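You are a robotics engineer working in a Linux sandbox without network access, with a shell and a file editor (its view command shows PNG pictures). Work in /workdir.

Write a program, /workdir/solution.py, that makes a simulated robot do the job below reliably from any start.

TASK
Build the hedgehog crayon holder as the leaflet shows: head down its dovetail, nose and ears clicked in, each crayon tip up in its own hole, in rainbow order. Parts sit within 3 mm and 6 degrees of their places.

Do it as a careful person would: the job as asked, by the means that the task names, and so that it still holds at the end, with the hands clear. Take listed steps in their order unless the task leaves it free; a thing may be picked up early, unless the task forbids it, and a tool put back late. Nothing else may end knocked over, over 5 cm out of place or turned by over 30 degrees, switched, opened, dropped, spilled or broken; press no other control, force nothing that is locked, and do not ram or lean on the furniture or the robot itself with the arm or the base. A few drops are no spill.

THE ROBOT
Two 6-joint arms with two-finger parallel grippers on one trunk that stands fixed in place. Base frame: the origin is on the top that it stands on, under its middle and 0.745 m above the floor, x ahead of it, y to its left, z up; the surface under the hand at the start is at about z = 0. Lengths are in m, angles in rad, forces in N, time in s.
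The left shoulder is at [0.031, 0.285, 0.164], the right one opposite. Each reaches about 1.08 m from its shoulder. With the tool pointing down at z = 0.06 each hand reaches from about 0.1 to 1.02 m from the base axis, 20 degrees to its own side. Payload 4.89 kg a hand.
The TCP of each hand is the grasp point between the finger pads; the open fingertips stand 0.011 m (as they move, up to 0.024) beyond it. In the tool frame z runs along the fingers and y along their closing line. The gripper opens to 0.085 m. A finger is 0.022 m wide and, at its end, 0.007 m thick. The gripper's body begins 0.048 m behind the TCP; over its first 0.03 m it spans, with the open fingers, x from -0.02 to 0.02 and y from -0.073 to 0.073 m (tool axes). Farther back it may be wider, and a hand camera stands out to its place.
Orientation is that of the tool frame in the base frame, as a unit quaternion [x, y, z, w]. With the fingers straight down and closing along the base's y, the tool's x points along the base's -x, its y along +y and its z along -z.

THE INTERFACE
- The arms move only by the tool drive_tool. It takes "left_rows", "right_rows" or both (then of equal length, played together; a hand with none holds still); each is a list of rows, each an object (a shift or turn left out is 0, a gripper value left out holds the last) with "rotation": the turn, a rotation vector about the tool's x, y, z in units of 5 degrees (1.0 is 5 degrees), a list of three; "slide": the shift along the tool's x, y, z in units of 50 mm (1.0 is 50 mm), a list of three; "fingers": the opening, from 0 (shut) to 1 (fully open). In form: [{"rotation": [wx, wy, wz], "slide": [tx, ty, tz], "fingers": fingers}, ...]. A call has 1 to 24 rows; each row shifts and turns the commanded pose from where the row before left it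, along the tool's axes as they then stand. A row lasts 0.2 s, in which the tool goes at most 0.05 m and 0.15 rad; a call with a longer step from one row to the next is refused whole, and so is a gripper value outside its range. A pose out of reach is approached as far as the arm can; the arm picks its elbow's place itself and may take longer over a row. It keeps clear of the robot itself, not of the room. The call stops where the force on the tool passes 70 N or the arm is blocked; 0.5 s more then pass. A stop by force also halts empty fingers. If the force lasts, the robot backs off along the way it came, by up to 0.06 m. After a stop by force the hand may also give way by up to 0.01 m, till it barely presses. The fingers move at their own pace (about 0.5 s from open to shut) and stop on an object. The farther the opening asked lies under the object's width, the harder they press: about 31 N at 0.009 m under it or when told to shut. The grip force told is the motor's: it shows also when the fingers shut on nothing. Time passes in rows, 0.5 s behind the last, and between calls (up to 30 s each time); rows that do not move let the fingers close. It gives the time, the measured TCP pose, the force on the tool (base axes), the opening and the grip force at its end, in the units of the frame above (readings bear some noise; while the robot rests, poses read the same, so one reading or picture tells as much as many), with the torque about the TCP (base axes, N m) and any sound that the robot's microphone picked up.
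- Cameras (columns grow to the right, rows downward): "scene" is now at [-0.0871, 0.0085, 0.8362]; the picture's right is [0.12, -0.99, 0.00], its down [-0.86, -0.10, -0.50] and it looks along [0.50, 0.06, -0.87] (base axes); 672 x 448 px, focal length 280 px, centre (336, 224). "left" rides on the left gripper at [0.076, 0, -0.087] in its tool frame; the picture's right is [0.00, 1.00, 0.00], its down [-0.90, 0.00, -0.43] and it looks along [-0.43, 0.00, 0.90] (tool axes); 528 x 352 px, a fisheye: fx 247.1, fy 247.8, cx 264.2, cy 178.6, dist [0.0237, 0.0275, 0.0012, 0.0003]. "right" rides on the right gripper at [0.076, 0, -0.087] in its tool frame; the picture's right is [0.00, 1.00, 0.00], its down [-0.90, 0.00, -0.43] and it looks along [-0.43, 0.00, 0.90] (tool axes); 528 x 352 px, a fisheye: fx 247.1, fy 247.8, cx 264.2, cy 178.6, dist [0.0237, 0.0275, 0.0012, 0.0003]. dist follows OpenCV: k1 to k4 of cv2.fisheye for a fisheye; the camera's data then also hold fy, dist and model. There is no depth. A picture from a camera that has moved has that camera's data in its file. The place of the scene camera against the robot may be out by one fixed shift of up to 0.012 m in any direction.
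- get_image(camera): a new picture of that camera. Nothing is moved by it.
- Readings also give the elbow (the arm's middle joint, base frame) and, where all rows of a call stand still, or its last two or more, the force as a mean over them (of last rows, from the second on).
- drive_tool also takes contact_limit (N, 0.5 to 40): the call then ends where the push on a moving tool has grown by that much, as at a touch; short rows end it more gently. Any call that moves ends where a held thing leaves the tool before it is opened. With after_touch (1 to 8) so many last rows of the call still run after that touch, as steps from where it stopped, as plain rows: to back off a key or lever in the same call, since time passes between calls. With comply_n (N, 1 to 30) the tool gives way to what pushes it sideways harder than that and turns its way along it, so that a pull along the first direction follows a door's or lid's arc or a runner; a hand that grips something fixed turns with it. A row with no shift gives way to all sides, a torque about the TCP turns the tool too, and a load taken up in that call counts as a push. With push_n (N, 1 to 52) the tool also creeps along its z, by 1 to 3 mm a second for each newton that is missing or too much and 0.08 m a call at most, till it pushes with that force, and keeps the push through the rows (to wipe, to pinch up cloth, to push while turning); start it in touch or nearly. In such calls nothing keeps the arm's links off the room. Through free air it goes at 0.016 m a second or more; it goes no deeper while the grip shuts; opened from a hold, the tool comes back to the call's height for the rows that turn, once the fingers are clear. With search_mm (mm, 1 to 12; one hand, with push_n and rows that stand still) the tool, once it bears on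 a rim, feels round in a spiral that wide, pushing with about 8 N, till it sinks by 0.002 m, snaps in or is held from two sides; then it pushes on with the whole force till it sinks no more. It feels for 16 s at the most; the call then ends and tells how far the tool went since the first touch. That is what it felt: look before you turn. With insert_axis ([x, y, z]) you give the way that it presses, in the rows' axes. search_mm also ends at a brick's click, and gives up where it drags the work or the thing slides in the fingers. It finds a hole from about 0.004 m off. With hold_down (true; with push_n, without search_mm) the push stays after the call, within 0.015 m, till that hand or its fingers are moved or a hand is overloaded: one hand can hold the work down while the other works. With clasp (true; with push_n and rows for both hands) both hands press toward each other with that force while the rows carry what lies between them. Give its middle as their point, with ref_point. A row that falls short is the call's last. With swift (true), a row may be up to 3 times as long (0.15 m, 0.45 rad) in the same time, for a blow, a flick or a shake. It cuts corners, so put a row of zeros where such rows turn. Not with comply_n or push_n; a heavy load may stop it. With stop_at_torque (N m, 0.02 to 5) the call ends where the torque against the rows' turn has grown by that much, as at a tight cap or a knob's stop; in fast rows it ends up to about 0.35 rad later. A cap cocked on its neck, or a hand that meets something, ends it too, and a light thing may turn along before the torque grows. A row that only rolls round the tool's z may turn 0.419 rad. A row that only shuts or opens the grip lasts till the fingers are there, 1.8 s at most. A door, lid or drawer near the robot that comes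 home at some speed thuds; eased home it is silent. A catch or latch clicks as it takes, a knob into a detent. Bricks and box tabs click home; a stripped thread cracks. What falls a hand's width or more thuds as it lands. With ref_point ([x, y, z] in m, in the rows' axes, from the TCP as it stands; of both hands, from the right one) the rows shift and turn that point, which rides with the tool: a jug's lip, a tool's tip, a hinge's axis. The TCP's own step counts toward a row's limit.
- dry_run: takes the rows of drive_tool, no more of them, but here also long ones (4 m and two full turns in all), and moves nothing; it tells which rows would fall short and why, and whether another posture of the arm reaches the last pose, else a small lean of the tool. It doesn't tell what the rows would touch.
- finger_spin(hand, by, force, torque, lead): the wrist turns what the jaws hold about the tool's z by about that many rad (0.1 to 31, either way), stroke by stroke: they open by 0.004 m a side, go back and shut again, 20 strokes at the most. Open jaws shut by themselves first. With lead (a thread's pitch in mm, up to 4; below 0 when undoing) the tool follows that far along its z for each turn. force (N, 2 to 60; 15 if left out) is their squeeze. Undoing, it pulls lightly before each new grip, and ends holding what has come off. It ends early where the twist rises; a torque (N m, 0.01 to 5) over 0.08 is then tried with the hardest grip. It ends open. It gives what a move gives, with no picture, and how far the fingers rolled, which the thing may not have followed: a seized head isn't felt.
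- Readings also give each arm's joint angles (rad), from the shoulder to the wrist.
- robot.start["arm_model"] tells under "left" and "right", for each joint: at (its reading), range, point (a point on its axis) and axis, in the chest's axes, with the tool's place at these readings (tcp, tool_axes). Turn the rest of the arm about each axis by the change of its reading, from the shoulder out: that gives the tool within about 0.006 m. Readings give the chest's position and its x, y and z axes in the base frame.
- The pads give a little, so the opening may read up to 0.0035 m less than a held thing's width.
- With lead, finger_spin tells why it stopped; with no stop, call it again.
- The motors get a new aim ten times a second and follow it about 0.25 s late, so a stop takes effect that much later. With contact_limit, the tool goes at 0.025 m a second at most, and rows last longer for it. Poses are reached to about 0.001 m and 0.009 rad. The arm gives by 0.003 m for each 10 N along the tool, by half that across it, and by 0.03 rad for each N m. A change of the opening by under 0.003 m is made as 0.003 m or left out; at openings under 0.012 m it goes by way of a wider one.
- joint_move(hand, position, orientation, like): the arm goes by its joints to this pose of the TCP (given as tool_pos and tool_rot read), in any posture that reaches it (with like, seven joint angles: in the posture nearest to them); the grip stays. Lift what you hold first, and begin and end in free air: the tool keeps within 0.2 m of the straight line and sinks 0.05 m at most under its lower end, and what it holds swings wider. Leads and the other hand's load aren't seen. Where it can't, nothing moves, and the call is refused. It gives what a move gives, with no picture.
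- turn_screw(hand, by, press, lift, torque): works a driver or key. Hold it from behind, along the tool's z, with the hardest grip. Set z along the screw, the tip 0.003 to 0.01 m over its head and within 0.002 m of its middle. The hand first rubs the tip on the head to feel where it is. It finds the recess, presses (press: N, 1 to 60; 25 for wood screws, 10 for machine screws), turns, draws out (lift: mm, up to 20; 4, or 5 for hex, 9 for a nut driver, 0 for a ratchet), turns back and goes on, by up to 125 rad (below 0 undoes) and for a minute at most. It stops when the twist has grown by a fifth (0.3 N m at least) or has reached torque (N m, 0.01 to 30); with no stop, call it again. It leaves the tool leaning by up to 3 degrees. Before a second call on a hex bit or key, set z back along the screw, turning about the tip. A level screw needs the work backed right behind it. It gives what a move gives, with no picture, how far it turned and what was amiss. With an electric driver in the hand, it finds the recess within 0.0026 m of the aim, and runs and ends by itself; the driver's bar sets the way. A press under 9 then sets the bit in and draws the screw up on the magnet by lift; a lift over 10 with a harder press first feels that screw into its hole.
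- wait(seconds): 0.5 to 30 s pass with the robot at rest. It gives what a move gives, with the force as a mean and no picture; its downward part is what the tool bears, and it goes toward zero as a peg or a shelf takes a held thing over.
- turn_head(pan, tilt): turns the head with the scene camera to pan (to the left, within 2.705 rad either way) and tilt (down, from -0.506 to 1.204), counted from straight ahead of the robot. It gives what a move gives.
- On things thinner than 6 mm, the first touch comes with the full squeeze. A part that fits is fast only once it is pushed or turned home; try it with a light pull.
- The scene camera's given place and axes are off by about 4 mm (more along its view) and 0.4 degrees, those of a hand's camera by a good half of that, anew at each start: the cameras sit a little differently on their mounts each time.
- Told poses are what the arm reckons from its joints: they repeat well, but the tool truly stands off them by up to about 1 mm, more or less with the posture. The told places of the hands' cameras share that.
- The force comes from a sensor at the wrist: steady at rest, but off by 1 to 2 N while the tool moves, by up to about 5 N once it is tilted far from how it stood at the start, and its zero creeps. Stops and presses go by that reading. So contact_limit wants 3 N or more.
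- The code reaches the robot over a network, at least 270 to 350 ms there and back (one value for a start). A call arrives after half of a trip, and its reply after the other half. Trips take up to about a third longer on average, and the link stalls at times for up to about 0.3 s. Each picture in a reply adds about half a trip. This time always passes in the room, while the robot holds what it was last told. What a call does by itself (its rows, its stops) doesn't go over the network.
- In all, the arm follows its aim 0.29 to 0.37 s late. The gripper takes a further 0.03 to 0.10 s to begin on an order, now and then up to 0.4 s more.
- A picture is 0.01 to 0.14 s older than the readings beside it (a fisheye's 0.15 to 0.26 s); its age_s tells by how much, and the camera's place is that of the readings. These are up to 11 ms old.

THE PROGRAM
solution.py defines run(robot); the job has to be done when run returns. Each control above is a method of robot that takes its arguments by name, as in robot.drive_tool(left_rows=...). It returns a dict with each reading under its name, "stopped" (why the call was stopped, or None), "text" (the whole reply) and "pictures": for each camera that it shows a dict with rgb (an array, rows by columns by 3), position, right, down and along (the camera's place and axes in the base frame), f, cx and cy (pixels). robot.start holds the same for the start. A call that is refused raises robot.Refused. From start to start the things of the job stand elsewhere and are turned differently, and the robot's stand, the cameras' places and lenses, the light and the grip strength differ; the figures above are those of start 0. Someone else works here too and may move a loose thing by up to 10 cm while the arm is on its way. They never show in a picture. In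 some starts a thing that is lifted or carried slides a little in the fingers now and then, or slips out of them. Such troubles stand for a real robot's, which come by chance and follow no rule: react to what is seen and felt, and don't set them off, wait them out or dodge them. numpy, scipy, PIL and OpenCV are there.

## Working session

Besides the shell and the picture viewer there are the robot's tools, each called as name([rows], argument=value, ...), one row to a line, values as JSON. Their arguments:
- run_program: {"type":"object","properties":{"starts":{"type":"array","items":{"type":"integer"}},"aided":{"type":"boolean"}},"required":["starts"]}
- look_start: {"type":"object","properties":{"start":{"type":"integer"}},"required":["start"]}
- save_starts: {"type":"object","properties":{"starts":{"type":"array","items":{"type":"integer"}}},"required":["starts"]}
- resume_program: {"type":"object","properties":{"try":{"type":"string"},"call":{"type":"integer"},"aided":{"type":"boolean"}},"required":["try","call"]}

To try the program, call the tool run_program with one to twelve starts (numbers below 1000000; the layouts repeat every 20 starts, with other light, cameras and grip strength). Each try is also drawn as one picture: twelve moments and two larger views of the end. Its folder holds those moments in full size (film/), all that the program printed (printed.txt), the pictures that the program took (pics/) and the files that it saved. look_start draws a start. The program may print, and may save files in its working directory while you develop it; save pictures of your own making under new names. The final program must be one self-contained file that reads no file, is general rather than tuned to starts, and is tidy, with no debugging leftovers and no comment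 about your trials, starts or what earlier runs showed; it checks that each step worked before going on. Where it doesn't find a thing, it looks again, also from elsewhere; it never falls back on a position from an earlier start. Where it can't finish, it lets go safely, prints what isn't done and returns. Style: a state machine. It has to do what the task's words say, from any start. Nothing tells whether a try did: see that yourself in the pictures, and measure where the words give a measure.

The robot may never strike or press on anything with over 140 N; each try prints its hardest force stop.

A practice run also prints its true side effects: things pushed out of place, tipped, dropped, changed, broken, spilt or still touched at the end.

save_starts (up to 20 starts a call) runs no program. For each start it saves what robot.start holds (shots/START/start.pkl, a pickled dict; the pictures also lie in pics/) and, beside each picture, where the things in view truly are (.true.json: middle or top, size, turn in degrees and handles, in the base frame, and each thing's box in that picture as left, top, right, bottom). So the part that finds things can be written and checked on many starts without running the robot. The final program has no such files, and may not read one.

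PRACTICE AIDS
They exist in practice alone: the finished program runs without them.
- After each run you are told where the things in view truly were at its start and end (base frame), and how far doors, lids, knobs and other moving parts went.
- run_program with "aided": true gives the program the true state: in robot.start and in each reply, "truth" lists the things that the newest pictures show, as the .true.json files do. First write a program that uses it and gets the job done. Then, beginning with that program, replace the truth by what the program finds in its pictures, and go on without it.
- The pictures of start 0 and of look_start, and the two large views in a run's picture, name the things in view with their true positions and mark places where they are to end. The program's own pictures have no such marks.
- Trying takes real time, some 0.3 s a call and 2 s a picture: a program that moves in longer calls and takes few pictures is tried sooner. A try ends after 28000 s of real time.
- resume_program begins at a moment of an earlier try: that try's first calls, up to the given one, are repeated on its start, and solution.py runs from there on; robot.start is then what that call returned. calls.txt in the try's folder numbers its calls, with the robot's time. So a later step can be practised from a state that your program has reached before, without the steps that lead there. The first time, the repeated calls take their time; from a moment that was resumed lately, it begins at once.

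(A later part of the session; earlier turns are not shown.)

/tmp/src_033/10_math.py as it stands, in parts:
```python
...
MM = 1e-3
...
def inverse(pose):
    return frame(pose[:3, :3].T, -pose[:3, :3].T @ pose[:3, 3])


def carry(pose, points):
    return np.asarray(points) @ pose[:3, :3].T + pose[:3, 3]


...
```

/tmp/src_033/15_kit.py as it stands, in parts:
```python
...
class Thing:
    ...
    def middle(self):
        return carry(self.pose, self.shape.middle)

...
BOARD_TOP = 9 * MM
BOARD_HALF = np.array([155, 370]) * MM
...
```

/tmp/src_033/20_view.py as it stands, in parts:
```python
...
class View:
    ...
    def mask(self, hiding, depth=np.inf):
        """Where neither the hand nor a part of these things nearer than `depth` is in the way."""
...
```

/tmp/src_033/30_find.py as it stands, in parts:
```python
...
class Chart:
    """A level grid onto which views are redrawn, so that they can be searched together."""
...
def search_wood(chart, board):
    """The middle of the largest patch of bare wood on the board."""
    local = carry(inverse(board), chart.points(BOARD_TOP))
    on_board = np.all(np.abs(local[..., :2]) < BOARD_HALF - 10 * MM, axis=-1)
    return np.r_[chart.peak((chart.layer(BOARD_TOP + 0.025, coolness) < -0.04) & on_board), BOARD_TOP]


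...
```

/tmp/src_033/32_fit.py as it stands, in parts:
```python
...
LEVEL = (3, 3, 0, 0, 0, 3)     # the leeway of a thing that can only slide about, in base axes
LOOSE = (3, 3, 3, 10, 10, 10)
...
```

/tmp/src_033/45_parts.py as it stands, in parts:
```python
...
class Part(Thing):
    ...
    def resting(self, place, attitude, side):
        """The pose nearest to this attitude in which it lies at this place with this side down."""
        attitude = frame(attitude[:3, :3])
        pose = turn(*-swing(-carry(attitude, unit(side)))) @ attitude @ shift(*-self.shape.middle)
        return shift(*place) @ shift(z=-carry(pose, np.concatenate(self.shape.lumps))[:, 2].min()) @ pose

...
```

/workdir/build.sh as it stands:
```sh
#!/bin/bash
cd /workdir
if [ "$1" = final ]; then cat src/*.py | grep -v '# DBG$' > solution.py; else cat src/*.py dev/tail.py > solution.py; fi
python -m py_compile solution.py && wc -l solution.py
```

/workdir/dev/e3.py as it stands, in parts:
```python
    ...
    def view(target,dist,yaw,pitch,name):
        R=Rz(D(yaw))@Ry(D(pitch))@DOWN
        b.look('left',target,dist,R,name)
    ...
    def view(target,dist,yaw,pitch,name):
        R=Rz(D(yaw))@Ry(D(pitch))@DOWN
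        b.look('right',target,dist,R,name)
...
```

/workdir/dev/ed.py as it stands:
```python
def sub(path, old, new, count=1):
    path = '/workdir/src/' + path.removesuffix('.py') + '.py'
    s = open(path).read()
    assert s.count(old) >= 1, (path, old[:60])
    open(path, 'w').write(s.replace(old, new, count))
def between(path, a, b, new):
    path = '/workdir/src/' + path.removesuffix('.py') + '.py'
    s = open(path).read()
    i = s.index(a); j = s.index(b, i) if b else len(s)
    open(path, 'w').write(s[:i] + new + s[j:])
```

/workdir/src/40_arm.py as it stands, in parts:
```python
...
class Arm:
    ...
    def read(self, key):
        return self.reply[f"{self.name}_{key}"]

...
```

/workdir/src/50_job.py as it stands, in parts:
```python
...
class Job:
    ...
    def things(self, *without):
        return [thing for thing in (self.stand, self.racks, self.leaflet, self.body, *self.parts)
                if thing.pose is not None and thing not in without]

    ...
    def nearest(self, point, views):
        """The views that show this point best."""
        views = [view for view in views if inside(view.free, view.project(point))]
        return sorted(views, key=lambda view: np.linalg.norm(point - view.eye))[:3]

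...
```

```bash
cd /workdir; grep -v "^   pic" runs/034_start95/dbg.txt | cut -c1-170 | head -70
```

```text
-- survey head right 394 #143
  match body 0.84  [361.7 -28.7  38. ] yaw 89.4 err [-0.3  1.3 -0. ] T -90.0 0
  match board 0.60  [356.2 -25.7  17.5] yaw 0.0 err [ 15.2 -24.7   4.5] T -90.0 0
  toppled [0.406 0.104 0.009] 0.21 [-0.29 -0.94 -0.19]
  knob [0.288 0.083 0.016] 0.82 red 0.60 [-0.5 -0.9 -0. ]
  knob [0.406 0.098 0.016] 0.85 red 0.67 [-0.8 -0.6  0.2]
  knob [0.368 0.284 0.016] 0.86 red 0.05 [ 0.1  1.  -0.1]
  match body 0.79  [361.5 -28.8  38. ] yaw 89.5 err [-0.5  1.2 -0. ] T -90.0 0
  match board 0.62  [356.3 -25.5  17.5] yaw 0.0 err [ 15.3 -24.5   4.5] T -90.0 0
  toppled [0.405 0.101 0.009] 0.15 [ 0.87  0.48 -0.11]
  knob [0.288 0.083 0.016] 0.82 red 0.58 [-0.5 -0.9  0.1]
  knob [0.406 0.098 0.016] 0.85 red 0.61 [-0.7 -0.6  0.3]
  knob [0.368 0.284 0.016] 0.84 red 0.05 [ 0.1  1.  -0. ]
-- choose head right 536 #215
-- plan head right 536 #215
-- inspect head right 536 #215
  toppled [ 0.445 -0.078  0.009] 0.16 [ 0.99  0.1  -0.  ]
!! head: it is not seen where it was expected
-- recover head right 596 #227
-- survey head right 596 #227
  match body 0.81  [361.8 -28.8  38. ] yaw 89.3 err [-0.2  1.2 -0. ] T -90.0 0
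  match board 0.67  [356.5 -26.5  17.5] yaw 0.0 err [ 15.5 -25.5   4.5] T -90.0 0
  toppled [0.406 0.101 0.009] 0.16 [0.85 0.52 0.07]
  knob [0.288 0.083 0.016] 0.80 red 0.58 [-0.5 -0.9  0.1]
  knob [0.406 0.098 0.016] 0.83 red 0.63 [-0.8 -0.6  0.2]
  knob [0.369 0.284 0.016] 0.85 red 0.06 [ 0.1  1.  -0. ]
  match body 0.79  [361.6 -28.8  38. ] yaw 89.4 err [-0.4  1.2 -0. ] T -90.0 0
  match board 0.66  [356.5 -26.1  17.5] yaw 0.0 err [ 15.5 -25.1   4.5] T -90.0 0
  toppled [0.406 0.101 0.009] 0.15 [-0.31 -0.94 -0.13]
  knob [0.288 0.083 0.016] 0.85 red 0.55 [0.1 0.2 1. ]
  knob [0.406 0.098 0.016] 0.84 red 0.60 [-0.8 -0.6  0.2]
  knob [0.369 0.284 0.016] 0.86 red 0.08 [0.1 1.  0.1]
-- choose head right 762 #299
!! head: it is not found
-- recover head right 762 #299
-- survey head right 762 #299
  match body 0.81  [361.8 -28.8  38. ] yaw 89.4 err [-0.2  1.2 -0. ] T -90.0 0
  match board 0.69  [356.5 -26.3  17.5] yaw 0.0 err [ 15.5 -25.3   4.5] T -90.0 0
  toppled [0.406 0.101 0.009] 0.10 [ 0.14 -0.99  0.06]
  knob [0.288 0.083 0.016] 0.81 red 0.54 [-0.5 -0.9  0. ]
  knob [0.408 0.098 0.016] 0.83 red 0.61 [-0.8 -0.6  0.2]
  knob [0.369 0.284 0.016] 0.86 red 0.09 [ 0.1  1.  -0.1]
  match body 0.78  [361.6 -28.8  38. ] yaw 89.5 err [-0.4  1.2 -0. ] T -90.0 0
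  match board 0.66  [356.5 -26.1  17.5] yaw 0.0 err [ 15.5 -25.1   4.5] T -90.0 0
  toppled [0.406 0.101 0.009] 0.13 [ 0.04 -0.99 -0.16]
  knob [0.288 0.083 0.016] 0.83 red 0.57 [-0.2 -0.4  0.9]
  knob [0.406 0.098 0.016] 0.82 red 0.60 [-0.6 -0.5  0.6]
  knob [0.369 0.284 0.016] 0.85 red 0.05 [0.1 1.  0. ]
-- choose head right 931 #370
!! head: it is not found
-- recover head right 931 #370
-- survey head right 931 #370
  match body 0.82  [361.9 -28.9  38. ] yaw 89.3 err [-0.1  1.1 -0. ] T -90.0 0
  match head 0.00  [606.6 147.9  29. ] yaw 54.0 err [100.6 175.9   4. ] T -43.0 90
  match board 0.63  [356.7 -26.1  17.5] yaw 0.0 err [ 15.7 -25.1   4.5] T -90.0 0
  toppled [0.488 0.001 0.009] 0.34 [ 0.35 -0.82 -0.45]
  knob [0.288 0.083 0.016] 0.83 red 0.58 [-0.5 -0.9  0. ]
  knob [0.406 0.098 0.016] 0.82 red 0.67 [-0.7 -0.6  0.2]
  knob [0.369 0.284 0.016] 0.84 red 0.13 [ 0.1  1.  -0.1]
  match body 0.80  [361.8 -28.7  38. ] yaw 89.4 err [-0.2  1.3 -0. ] T -90.0 0
  match board 0.64  [356.7 -25.8  17.5] yaw 0.0 err [ 15.7 -24.8   4.5] T -90.0 0
  toppled [0.406 0.101 0.009] 0.17 [ 0.77 -0.64 -0.02]
  knob [0.288 0.083 0.016] 0.88 red 0.59 [-0.2 -0.4  0.9]
  knob [0.406 0.098 0.016] 0.83 red 0.62 [-0.7 -0.6  0.3]
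  knob [0.369 0.284 0.016] 0.84 red 0.09 [0.1 1.  0. ]
-- choose head right 1100 #441
!! head: it is not found
!! Not done: head, nose, left ear, right ear, pink, purple, blue, teal, green, yellow, orange, red
cpu 492 calls 444
```

```bash
cd /workdir; cat dev/o23.py; cat src/32_fit.py; grep -n -A6 "inspect head" runs/034_start95/dbg.txt
```

```text
# re-run every logged inspection offline:  o23.py regex-of-part RUN...
exec(open('/workdir/dev/h.py').read())
import re
class Fake: start = pickle.load(open('/workdir/shots/0/start.pkl','rb'))
DBG = lambda *a, **k: OUT.append(' '.join(map(str, a)))
def cases(d):
    cur = None
    for l in open(d + '/dbg.txt'):
        w = l.split()
        if l.startswith('--'):
            if cur and len(cur[3]) > 1: yield cur
            cur = [d, ' '.join(w[2:-3]), int(w[-1][1:]), []] if w[1] == 'inspect' and re.search(sys.argv[1], l) else None
        elif l.startswith('   pic') and cur: cur[3].append(int(w[1]))
_C = {}
def one(c):
    global OUT; OUT = []
    d, name, call, idx = c
    if d not in _C: _C.clear(); _C[d] = pickle.load(open(d + '/log.pkl', 'rb')), [pickle.loads(s) for s in pickle.load(open(d + '/snaps.pkl', 'rb'))]
    L, S = _C[d]; s = [s for s in S if s['call'] == call and s['state'] == 'inspect'][0]
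    j = Job(Fake); T = {t.name: t for t in (j.racks, j.leaflet, j.body, *j.parts)}
    for n, v in s['things'].items(): vars(T[n]).update(v)
    j.part = p = T[name]; j.use = lambda a: None; V = iter([mkview(L[i], L[i]['mount']) for i in idx]); j.look = lambda *a, **k: next(V)
    key = ' ear' if 'ear' in name else name; m = p.middle; t0 = time.process_time()
    C = [t for i in idx for t in L[i]['truth'] if key in t['name']]; t = C and min(C, key=lambda t: np.linalg.norm(t['centre'] - m))
    try: j.inspect()
    except Trouble: return '%s %s %d notseen truth-dist %s %s' % (d[-11:], name, idx[0], t and round(np.linalg.norm(t['centre'] - m), 3), OUT[:3])
    sk = carry(p.pose, (p.shape.skin.min(axis=0) + p.shape.skin.max(axis=0)) / 2); e = (sk - t['centre']) / MM
    dt = angle(p.pose[:3, 2], UP) / DEG - t['tilt']
    return '%s %s %d %s err %s dtilt %d(%d) %s %.0fs' % (d[-11:], name, idx[0], 'BAD' if np.linalg.norm(e) > 2.5 else 'ok', e.round(1), dt, t['tilt'], [o[9:25] for o in OUT if 'settle ' in o], time.process_time() - t0)
from multiprocessing import Pool
with Pool(2) as p:
    for l in p.imap(one, [c for r in sys.argv[2:] for d in sorted(glob.glob('runs/%s*' % r)) for c in cases(d)], 4): print(l, flush=True)


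# ---------------------------------------------------------------- fitting shapes to pictures

LEVEL = (3, 3, 0, 0, 0, 3)     # the leeway of a thing that can only slide about, in base axes
LOOSE = (3, 3, 3, 10, 10, 10)


def outline(view, thing, step):
    """Points of the thing on its outline in this view, their pixels and the outline's normals."""
    eye = carry(inverse(thing.pose), view.eye)
    axes = turn(*swing(unit(thing.shape.middle - eye)))[:3, :3]

    def flat(points):
        local = (points - eye) @ axes
        return local[:, :2] / np.maximum(local[:, 2:], 1e-3) * view.focal[0]

    lumps = sorted(thing.shape.lumps, key=lambda lump: np.linalg.norm(lump.mean(axis=0) - eye))
    rings = [lump[cv2.convexHull(flat(lump).astype(np.float32), returnPoints=False).ravel()] for lump in lumps]
    rings = [np.r_[ring, ring[:1]] for ring in rings]
    pairs = []
    for index, ring in enumerate(rings):
        length = np.r_[0, np.cumsum(np.linalg.norm(np.diff(flat(ring), axis=0), axis=1))]
        at = np.arange(step / 2, length[-1], max(step, length[-1] / 150))
        pair = np.array([np.array([np.interp(at + nudge, length, c) for c in ring.T]).T
                         for nudge in (0, -0.4, 0.4)])
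        for other in rings[:index] + ([] if thing.shape.two_tone else rings[index + 1:]):
            corners = flat(other)
            outward = unit(np.diff(corners, axis=0))[:, ::-1] * (1, -1)
            beyond = np.sum((flat(pair[0])[:, None] - corners[:-1]) * outward, axis=-1)
            pair = pair[:, beyond.max(axis=1) > 1]
        pairs.append(pair)
    pairs = np.concatenate(pairs, axis=1)
    pairs = pairs[:, pairs[0, :, 2] > thing.sunk + 1 * MM]
    pixels = view.project(carry(thing.pose, pairs))
    return pairs[0], pixels[0], unit(pixels[2] - pixels[1])[:, ::-1] * (1, -1)


def nearest_edges(view, thing, pixels, normals, span):
    """How far along each normal the thing's likeliest edge lies, and how clear it is (0 to 1)."""
    steps = np.arange(-span - 1, span + 1.01, 0.25)
    lines = pixels[:, None] + normals[:, None] * steps[:, None]
    sideways = normals[:, None, ::-1] * (0.7, -0.7)
    profile = sum(view.colours(lines + k * sideways) for k in (-1, 0, 1)) / 3
    slope = np.linalg.norm(profile[:, 6:] - profile[:, :-6], axis=-1)
    slope /= np.linalg.norm(profile.mean(axis=1), axis=-1)[:, None] + 40
    slope *= maximum_filter1d(thing.likeness(profile), 21)[:, 3:-3]
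    steps, rows = steps[3:-3], np.arange(len(pixels))
    peak = np.argmax(slope * np.exp(-0.5 * (steps / span) ** 2), axis=1)
    for _ in range(3):
        peak = np.clip(peak, 1, len(steps) - 2)
        before, top, after = (slope[rows, peak + k] for k in (-1, 0, 1))
        summit = steps[peak] + 0.125 * np.clip((before - after) / np.minimum(before - 2 * top + after, -1e-9), -2, 2)
        peak += (after > top).astype(int) - (before > top)
    return summit, np.minimum(top / 0.2, 1)


def spot_rim(view, pose, spot, free):
    """A spot's pixel and its rim around that, or None if the view has no plain sight of it."""
    centre, normal, radius = spot
    sight = unit(carry(inverse(pose), view.eye) - centre)
    facing = normal if normal.any() else sight
    middle = view.project(carry(pose, centre))
    rim = view.project(carry(pose @ shift(*centre) @ turn(*swing(facing)), lathe((0, radius)))) - middle
    plain = facing @ sight > 0.7 and sight[2] > 0.2 and inside(free, middle + 1.3 * rim).all()
    return (middle, rim) if plain else None


def spot_centre(view, middle, rim, span):
    """The pixel at the middle of the dark spot that has this rim, or None."""
    size = np.linalg.norm(rim, axis=1)
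    around = np.round(middle).astype(int) + np.mgrid[-span:span + 1, -span:span + 1].reshape(2, -1).T
    core, ring = (view.colours(around[:, None] + share * rim[::4])[..., 0] for share in (0.5, 1.6))
    darker = 1 - (core.mean(axis=1) + 10) / (np.sort(ring, axis=1)[:, 1] + 10)
    middle = around[darker.argmax()].astype(float)
    shares = np.linspace(0, 1.8, 37)
    for _ in range(3):
        profile = view.colours(middle + rim[:, None] * shares[:, None])[..., 0]
        level = (np.quantile(profile[:, :12], 0.3) + profile[:, 24:].max(axis=1, keepdims=True)) / 2
        index = np.argmax(profile[:, 8:] > level, axis=1) + 8
        low, high = (profile[np.arange(len(rim)), index + k] for k in (-1, 0))
        reach = (shares[index] - 0.05 * np.clip((high - level[:, 0]) / (high - low + 1e-6), 0, 1)) * size
        design = np.c_[unit(rim), size]
        weight = np.ones(len(rim))
        for _ in range(3):
            solution = np.linalg.lstsq(design * weight[:, None], reach * weight, rcond=None)[0]
            misfit = np.abs(design @ solution - reach)
            weight = 1 / np.hypot(1, misfit / 0.3)
        middle += np.clip(solution[:2], -2, 2)
    plain = darker.max() > 0.3 and 0.65 < solution[2] < 1.35 and np.median(misfit) < 0.2 + 0.03 * size.mean()
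    return middle if plain else None


def fit(thing, sights, leeway, reach=4 * MM, mount=None):
    """Moves the thing until its outline and spots match the views; returns how well (0 to 1).

    `leeway` is the likely error of its pose, in mm along and degrees about its own axes, and
    `reach` how far to look for its edges. A `mount` is that of the views, and is corrected too.
    """
    sigma = np.r_[np.multiply(leeway, [MM] * 3 + [DEG] * 3), [3 * MM] * 3, [0.5 * DEG] * 3]
    moving = np.flatnonzero(np.r_[leeway, [mount is not None] * 6])
    axes = frame(None if leeway == LEVEL else thing.pose[:3, :3], thing.middle)
    start, state, values = inverse(axes) @ thing.pose, np.zeros(12), np.zeros(len(moving))

    def place(values):
        state[moving] = values * sigma[moving]
        thing.pose = axes @ shift(*state[:3]) @ turn(*state[3:6]) @ start
        if mount is not None:
            mount[:] = state[6:]
            for view, _ in sights:
                view.remount(mount)

    def misfits(values, marks, scale):
        place(values)
        errors = np.concatenate(
            [weights * np.sum((view.project(carry(thing.pose, points)) - pixels) * normals, axis=1)
             for view, points, pixels, normals, weights in marks])
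        return np.r_[errors * np.sqrt(2 / (1 + np.hypot(1, errors / scale))), 0.3 * values]

    for share in (1, 0.6, 0.3, 0):
        marks, matched, sought = [], 0.0, 0.0
        for view, free in sights:
            span = max(2, round(share * reach * view.focal[0] / np.linalg.norm(thing.middle - view.eye)))
            points, pixels, normals = outline(view, thing, 1.5)
            shown = inside(free, pixels)
            sought += max(shown.sum(), 0.4 * len(shown))
            if shown.any():
                points, pixels, normals = points[shown], pixels[shown], normals[shown]
                offsets, clarity = nearest_edges(view, thing, pixels, normals, span)
                matched += clarity @ np.exp(-0.5 * offsets ** 2)
                marks.append((view, points, pixels + normals * offsets[:, None], normals,
                              clarity * (0.1 if thing.shape.spots else 0.4)))
            for spot in thing.spots:
                rim = spot_rim(view, thing.pose, spot, free)
                pixel = rim and spot_centre(view, *rim, span)
                sought += 20 * bool(rim)
                if pixel is not None:
                    matched += 20
                    marks.append((view, spot[0], pixel, np.eye(2), 1.0))
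        if not marks:
            return 0.0
        values = least_squares(misfits, values, args=(marks, 0.25 + share), max_nfev=6).x
        place(values)
    return matched / sought


def best_fit(original, poses, sights, leeway, reach=4 * MM):
    """How well a thing fits from the best of these poses on, and the pose that it would end in."""
    things = [copy.copy(original) for _ in poses]
    for thing, pose in zip(things, poses):
        thing.pose, thing.sunk = pose, -1.0
    while things:
        scores = {thing: fit(thing, sights, leeway, reach) for thing in things}
        things = sorted(things, key=scores.get, reverse=True)[:len(things) // 3]
    best = max(scores, key=scores.get)
    return scores[best], best.pose
38:-- inspect head right 536 #215
39-   pic 23 (call 219)
40-   pic 24 (call 222)
41-   pic 25 (call 227)
42-  toppled [ 0.445 -0.078  0.009] 0.16 [ 0.99  0.1  -0.  ]
43-!! head: it is not seen where it was expected
44--- recover head right 596 #227
```

```bash
cd /workdir; python - <<'E'
exec(open('dev/ed.py').read())
between('50_job', '''        """Tries the head on all its sides''', '''            guesses = [head.resting(place''', '''        """Tries the head on all its sides where there is wood on the board, just beyond the rim, and where it was."""
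        head, board = self.head, self.racks.pose
        wood = search_wood(Chart([(view, view.mask(self.things(head))) for view in views], middle, half), board)
        sights = self.sights(self.nearest(wood, views), wood, head)
        local = carry(inverse(board), wood)[:2]
        beyond = 25 * MM * np.sign(local) * (np.abs(local) > BOARD_HALF - 30 * MM)
        starts, poses = [(wood, LEVEL)], [] if head.pose is None else [head.pose]
        if beyond.any():
            starts.append((carry(board, (*(local + beyond), -BOARD_TOP / 2)), LOOSE))
        if poses and np.linalg.norm(head.middle - wood) > 0.04:
            starts.append((np.r_[head.middle[:2], BOARD_TOP / 2], LOOSE))
        for place, leeway in starts:
''')
E
./build.sh; python dev/o23.py head 034 033_start95 033_start97 033_start101 | cut -c1-250
```

```text
1883 solution.py
034_start95 head 23 ok err [-0.2 -0.1 -0.1] dtilt 0(90) ['0.58 0.42 True ['] 71s
033_start95 head 31 ok err [-0.4  0.4 -0.7] dtilt 2(145) ['0.64 0.32 True ['] 110s
033_start97 head 28 ok err [ 0.3 -0.3  0.5] dtilt 0(90) ['0.72 0.64 False '] 34s
033_start97 head 39 ok err [ 0.9 -0.   0.5] dtilt 0(90) ['0.77 0.69 False '] 35s
033_start97 head 43 ok err [ 0.3 -0.6  0. ] dtilt 0(0) ['0.73 0.72 False '] 42s
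```

```bash
cd /workdir; python dev/sim.py "range(20)" | sed 's/piR puR blR teR grR yeR orR reR/C/' | cut -c1-200; cp -r src /tmp/src_035; ./build.sh final; awk 'length>120' solution.py; grep -n -E "DBG|SNAP|RESUME" solution.py; python -m pyflakes solution.py 2>&1 | head
```

```text
  0  568  15 heL noL ASIDE:leeaL leeaL ASIDE:rieaL rieaL C <OK>
  1  571  15 ASIDE:leeaL heL noL leeaL ASIDE:rieaL rieaL C <OK>
  2  600  16 ASIDE:rieaL heL ASIDE:noL noL ASIDE:leeaL leeaL rieaL C <OK>
  3  646  16 ASIDE:rieaR heR ASIDE:noL noL leeaL rieaL C <OK>
  4  583  15 ASIDE:leeaL heL noL leeaL ASIDE:rieaL rieaL C <OK>
  5  581  15 heL ASIDE:noL noL leeaL ASIDE:rieaL rieaL C <OK>
  6  603  16 ASIDE:rieaL heL ASIDE:noL noL ASIDE:leeaL leeaL rieaL C <OK>
  7  582  15 heL noL ASIDE:leeaL leeaL ASIDE:rieaL rieaL C <OK>
  8  594  15 heL noL ASIDE:leeaR leeaL rieaL C <OK>
  9  529  13 heL noL ASIDE:leeaL leeaL rieaL C <OK>
 10  533  13 heL noL ASIDE:leeaL leeaL rieaL C <OK>
 11  617  22 ASIDE:noL ASIDE:rieaL heL noL ASIDE:leeaL leeaL rieaL C <OK>
 12  578  16 heL noL ASIDE:leeaL leeaL ASIDE:rieaL rieaL C <OK>
 13  605  14 heL ASIDE:noL noL ASIDE:leeaR leeaL rieaL C <OK>
 14  581  13 heR ASIDE:noL noL leeaL rieaL C <OK>
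 15  571  15 ASIDE:rieaL heL noL ASIDE:leeaL leeaL rieaL C <OK>
 16  617  16 ASIDE:leeaL heL ASIDE:noL noL leeaL ASIDE:rieaL rieaL C <OK>
 17  558  12 heL noL ASIDE:leeaL leeaL rieaL C <OK>
 18  679  18 heL ASIDE:noL noL ASIDE:leeaR leeaL ASIDE:rieaR rieaL C <OK>
 19  568  25 heL ASIDE:noL noL leeaL ASIDE:rieaL rieaL C <OK>
1788 solution.py
python3.13: No module named pyflakes
```

```bash
cd /workdir; cat src/10_math.py src/15_kit.py src/20_view.py
```

```text
"""Builds the hedgehog crayon holder: head, nose, ears, then the crayons.

The parts are found with the hand cameras by fitting models of their shapes to
the pictures. Every grasp is planned against these models, and every step is
checked by touch and by sight before the state machine goes on.
"""
import copy
import itertools
import math

import cv2
import numpy as np
from scipy.ndimage import maximum_filter1d
from scipy.optimize import least_squares, linear_sum_assignment
from scipy.spatial import ConvexHull, cKDTree
from scipy.spatial.distance import cdist
from scipy.spatial.transform import Rotation

MM = 1e-3
DEG = math.pi / 180
UP = np.array([0.0, 0.0, 1.0])


# ---------------------------------------------------------------- poses (4 x 4)

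def unit(v):
    v = np.asarray(v, float)
    return v / np.maximum(np.linalg.norm(v, axis=-1, keepdims=True), 1e-12)


def frame(rotation=None, position=(0, 0, 0)):
    pose = np.eye(4)
    pose[:3, :3] = np.eye(3) if rotation is None else rotation
    pose[:3, 3] = position
    return pose


def shift(x=0.0, y=0.0, z=0.0):
    return frame(None, (x, y, z))


def turn(x=0.0, y=0.0, z=0.0):
    """The pose that turns by the rotation vector (x, y, z)."""
    return frame(cv2.Rodrigues(np.array([x, y, z], float))[0])


def inverse(pose):
    return frame(pose[:3, :3].T, -pose[:3, :3].T @ pose[:3, 3])


def carry(pose, points):
    return np.asarray(points) @ pose[:3, :3].T + pose[:3, 3]


def rotation_vector(pose):
    return Rotation.from_matrix(pose[:3, :3]).as_rotvec()


def swing(axis):
    """The shortest rotation vector that takes the vertical to this axis."""
    across = np.cross(UP, axis)
    return unit(across) * math.atan2(np.linalg.norm(across), axis[2])


def level(yaw):
    return np.array([math.cos(yaw), math.sin(yaw), 0.0])


def heading(vector):
    return math.atan2(vector[1], vector[0])


def pointing(axis, position):
    """The pose at this position that has its z along the axis and its y level."""
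    return shift(*position) @ turn(z=heading(axis)) @ turn(y=angle(axis, UP))


def gap(a, b):
    return float(np.linalg.norm(a[:3, 3] - b[:3, 3]))


def angle(a, b):
    return math.acos(np.clip(unit(a) @ unit(b), -1, 1))


def alike(a, b):
    """Whether two poses stand at about the same place and point about the same way."""
    return gap(a, b) < 5 * MM and angle(a[:3, 2], b[:3, 2]) < 12 * DEG


# ---------------------------------------------------------------- the kit's shapes

class Shape:
    """Convex lumps and dark spots (x, y, z, normal, radius), given in millimetres.

    A spot with a zero normal is a ball. Lumps of a `two_tone` shape stand out against each other.
    """

    def __init__(self, lumps, spots=(), spacing=3.0, two_tone=False):
        self.two_tone = two_tone
        self.lumps = [np.asarray(lump, float) * MM for lump in lumps]
        self.spots = [(np.array(s[:3]) * MM, unit(s[3:6]), s[6] * MM) for s in spots]
        self.skins = [surface(lump, spacing * MM) for lump in self.lumps]
        self.skin = np.concatenate(self.skins)
        self.middle = self.skin.mean(axis=0)


class Thing:
    """A shape with its believed pose (None while it is not found); its z under `sunk` is in a hole."""

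    def __init__(self, name, shape, pose=None):
        self.name, self.shape, self.pose = name, shape, pose
        self.spots = list(shape.spots)
        self.sunk = -1.0

    @property
    def middle(self):
        return carry(self.pose, self.shape.middle)

    def likeness(self, colours):
        """How well each of these colours goes with the thing (0 to 1)."""
        return np.ones(colours.shape[:-1])

    def is_seen(self, score, sights):
        return score > 0.4


def surface(corners, spacing):
    """Points about this far apart all over a convex lump."""
    points = [corners]
    for a, b, c in corners[ConvexHull(corners).simplices]:
        n = math.ceil(np.linalg.norm([b - a, c - a, c - b], axis=1).max() / spacing * 1.5)
        u, v = np.mgrid[:n + 1, :n + 1].reshape(2, -1, 1) / n
        points.append((a + u * (b - a) + v * (c - a))[(u + v)[:, 0] < 1.001])
    points = np.concatenate(points)
    return points[np.unique(np.round(points / spacing), axis=0, return_index=True)[1]]


def block(x, y, z):
    return np.array(list(itertools.product(x, y, z)), float)


def lathe(*profile):
    """A body of revolution about z from (height, radius) pairs."""
    around = np.arange(32) * math.pi / 16
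    return [(r * math.cos(a), r * math.sin(a), z) for z, r in profile for a in around]


def mirrored(points):
    return [(x, side * y, z) for x, y, z in points for side in (1, -1)]


def dome():
    """The hedgehog's body: an ellipsoid, cut flat underneath and in front."""
    points = []
    for t in np.linspace(math.acos(51.5 / 90), math.pi - 0.02, 36):
        s = math.sin(t)
        low = -math.asin(min(1.0, 10 / (48 * s)))
        points += [(90 * math.cos(t) - 51.5, 56 * s * math.cos(u), 10 + 48 * s * math.sin(u))
                   for u in np.linspace(low, math.pi - low, 36)]
    return points


# Body and head share one frame: on the board, under the mouth of the dovetail,
# x towards the snout and y to the hedgehog's left.
# Crayon holes from head to tail: x, y and z of the rim, and the lean towards the tail.
CRAYON_HOLES = [(-30.85, 18.5, 52.5, -9.0), (-60.5, 18.5, 53.75, 1.3),
                (-89.2, 17.55, 49.8, 12.0), (-115.95, 15.55, 39.5, 23.8)]
HOLE_SPLAY = 14 * DEG
HOLE_DEPTH = 22 * MM
# The leaflet's order: colour, side of the hedgehog, hole.
CRAYON_PLAN = [("pink", -1, 3), ("purple", -1, 2), ("blue", -1, 1), ("teal", -1, 0),
               ("green", 1, 3), ("yellow", 1, 2), ("orange", 1, 1), ("red", 1, 0)]
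CRAYON_HUES = {"red": 0, "orange": 18, "yellow": 45, "green": 109, "teal": 182, "blue": 222,
               "purple": 265, "pink": 335}
PEG_HOLES = {"nose": (56.5, 0.0, 16.1), "left ear": (11.1, 13.65, 40.0),
             "right ear": (11.1, -13.65, 40.0)}
STEM_LENGTH = 10.5 * MM
KNOB_LENGTH = 15.5 * MM
KNOB_RADIUS = 7.2 * MM
CRAYON_LENGTH = 88 * MM
BOARD_TOP = 9 * MM
BOARD_HALF = np.array([155, 370]) * MM
BOARD_RIM = np.array([(*(BOARD_HALF + 1 * MM) * corner, 0) for along in np.linspace(-1, 1, 301) for side in (1, -1)
                      for corner in ((along, side), (side, along))])
RACK_DEPTH = 17 * MM
RACK_HOLES = [(x * MM, y * MM) for x in (65, -35) for y in (-156, -202, -248, -294)]

BODY = Shape([dome()], [
    (x, side * y, z, (x + 51.5) / 90 ** 2, side * y / 56 ** 2, (z - 10) / 48 ** 2, 7.6)
    for _, side, hole in CRAYON_PLAN for x, y, z, _ in [CRAYON_HOLES[hole]]], spacing=4)
HEAD = Shape(
    [mirrored([(x, y, z) for x in (0.2, 21.8) for y, z in ((25, 0), (27, 5), (27, 35), (23, 40))]
              + [(44, 12, 0), (44, 14, 5), (44, 14, 17), (44, 4, 23.5)]),
     mirrored([(x, y, z) for x in (39, 60) for y, z in ((9.5, 0), (11.4, 4), (11.4, 11), (7.5, 16))]
              + [(66.5, 5, 0), (66.5, 7, 4), (66.5, 7, 9), (66.5, 3, 13.5)]),
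     mirrored([(x, y, z) for x, y in ((0.2, 6.9), (-9.9, 11)) for z in (9.5, 40)])],
    [(*hole, 0, 0, 1, 3.5) for hole in PEG_HOLES.values()]
    + [(32.5, side * 9.55, 32.7, 0, 0, 0, 2.6) for side in (1, -1)])
# A peg's frame is at its shoulder with z towards the knob; a crayon's at its foot.
PEG = Shape([lathe((0, 6.7), (0.6, 7.2), (9.5, 7.2), (12, 6.5), (14, 4.8), (15.2, 2.6), (15.5, 0.5)),
             lathe((-10.5, 2.6), (-9.8, 3.3), (0, 3.3))], spacing=2, two_tone=True)
CRAYON = Shape([lathe((0, 6.5), (0.6, 7), (73, 7)), lathe((73, 5.8), (88, 1.8))])
RACKS = Shape([block(x, (-308, -142), (0, 17)) for x in ((51, 78), (-50, -24))]
              + [block((-40.5, -20.5), (142.5, 258.5), (0, 12))])
LEAFLET = Shape([[(x, y + side, z) for side in (-30, 30) for x, z in ((0, 0), (193, 0), (147, 265))]
                 for y in range(-180, 181, 60)], spacing=8)
STAND = Shape([np.add(lathe((0, radius), (height, radius)), (x, y, 0)) for x, y, radius, height in (
    (0, 0, 25, 200), (60, 420, 78, 100), (60, -420, 78, 100))], spacing=10)


# ---------------------------------------------------------------- the gripper's shape

WRIST_TO_TCP = 0.242
FULL_OPENING = 85 * MM


def fingertip(width):
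    """How far the fingertips stand beyond the TCP at this opening."""
    return math.sqrt(57.5 ** 2 - (width / MM / 2 - 5.6) ** 2) * MM - 33 * MM


def gripper_boxes(width):
    """Rows of (low corner, high corner, room wanted) for the half of the hand at y > 0."""
    w, tip = width / MM / 2, fingertip(width) / MM
    return np.array([
        (-11, w, tip - 19, 11, w + 7.5, tip, 0),
        (-11, w, tip - 38, 11, w + 13, tip - 19, 1),
        (-14, w, tip - 58, 14, w + 32, tip - 38, 2),
        (-20, 0, -100, 20, max(62, w + 31), -44, 4),
        (-42, 0, -150, 42, 42, -76, 6),
        (0, 0, -135, 100, 25, -72, 8)]) * MM


# ---------------------------------------------------------------- pictures

class View:
    """A picture from a hand camera; `mount` corrects the camera's told place."""

    def __init__(self, camera, picture, mount, tool, width):
        self.camera = camera
        self.image = picture["rgb"].astype(np.float32)
        u, _, vt = np.linalg.svd(np.array([picture[k] for k in ("right", "down", "along")]).T)
        self.told = frame(u @ vt, picture["position"])
        self.focal = np.array([picture["f"], picture["fy"]])
        self.centre = np.array([picture["cx"], picture["cy"]])
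        self.lens = np.r_[np.asarray(picture["dist"], float)[::-1], 1.0]
        self.tool = tool
        self.remount(mount)
        self.free = self.outside_of_hand(width)

    def remount(self, mount):
        self.pose = self.told @ shift(*mount[:3]) @ turn(*mount[3:])
        self.eye = self.pose[:3, 3]

    def project(self, points):
        local = (np.asarray(points) - self.eye) @ self.pose[:3, :3]
        radius = np.hypot(local[..., 0], local[..., 1]) + 1e-12
        off_axis = np.minimum(np.arctan2(radius, local[..., 2]), 1.6)
        bent = off_axis * np.polyval(self.lens, off_axis ** 2)
        return local[..., :2] * (bent / radius)[..., None] * self.focal + self.centre

    def colours(self, pixels):
        pixels = np.asarray(pixels, np.float32)
        return cv2.remap(self.image, pixels.reshape(len(pixels), -1, 2), None, cv2.INTER_CUBIC,
                         borderMode=cv2.BORDER_REPLICATE).reshape(*pixels.shape[:-1], 3)

    def outside_of_hand(self, width):
        free = np.zeros(self.image.shape[:2], np.uint8)
        cv2.circle(free, tuple(self.centre.astype(int).tolist()), 278, 1, -1)
        for box in gripper_boxes(width)[:4]:
            for side in (1, -1):
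                corners = block(*(np.linspace(a, b, 4) for a, b in zip(box[:3], box[3:6])))
                self.paint(free, carry(self.tool, corners * (1, side, 1)), 0)
        return cv2.erode(free, np.ones((3, 3), np.uint8), iterations=2,
                         borderType=cv2.BORDER_CONSTANT, borderValue=0)

    def paint(self, mask, points, value):
        cv2.fillConvexPoly(mask, cv2.convexHull(np.round(self.project(points)).astype(np.int32)), value)

    def mask(self, hiding, depth=np.inf):
        """Where neither the hand nor a part of these things nearer than `depth` is in the way."""
        free = np.ones_like(self.free)
        for thing in hiding:
            for skin in thing.shape.skins:
                points = carry(thing.pose, skin)
                points = points[np.linalg.norm(points - self.eye, axis=1) < depth]
                points = points[unit(points - self.eye) @ self.pose[:3, 2] > 0.3]
                if len(points):
                    self.paint(free, points, 0)
        return cv2.erode(free, np.ones((3, 3), np.uint8)) & self.free


def inside(mask, pixels):
    column = np.clip(np.round(pixels[..., 0]).astype(int), 0, mask.shape[1] - 1)
    row = np.clip(np.round(pixels[..., 1]).astype(int), 0, mask.shape[0] - 1)
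    return mask[row, column] > 0
```

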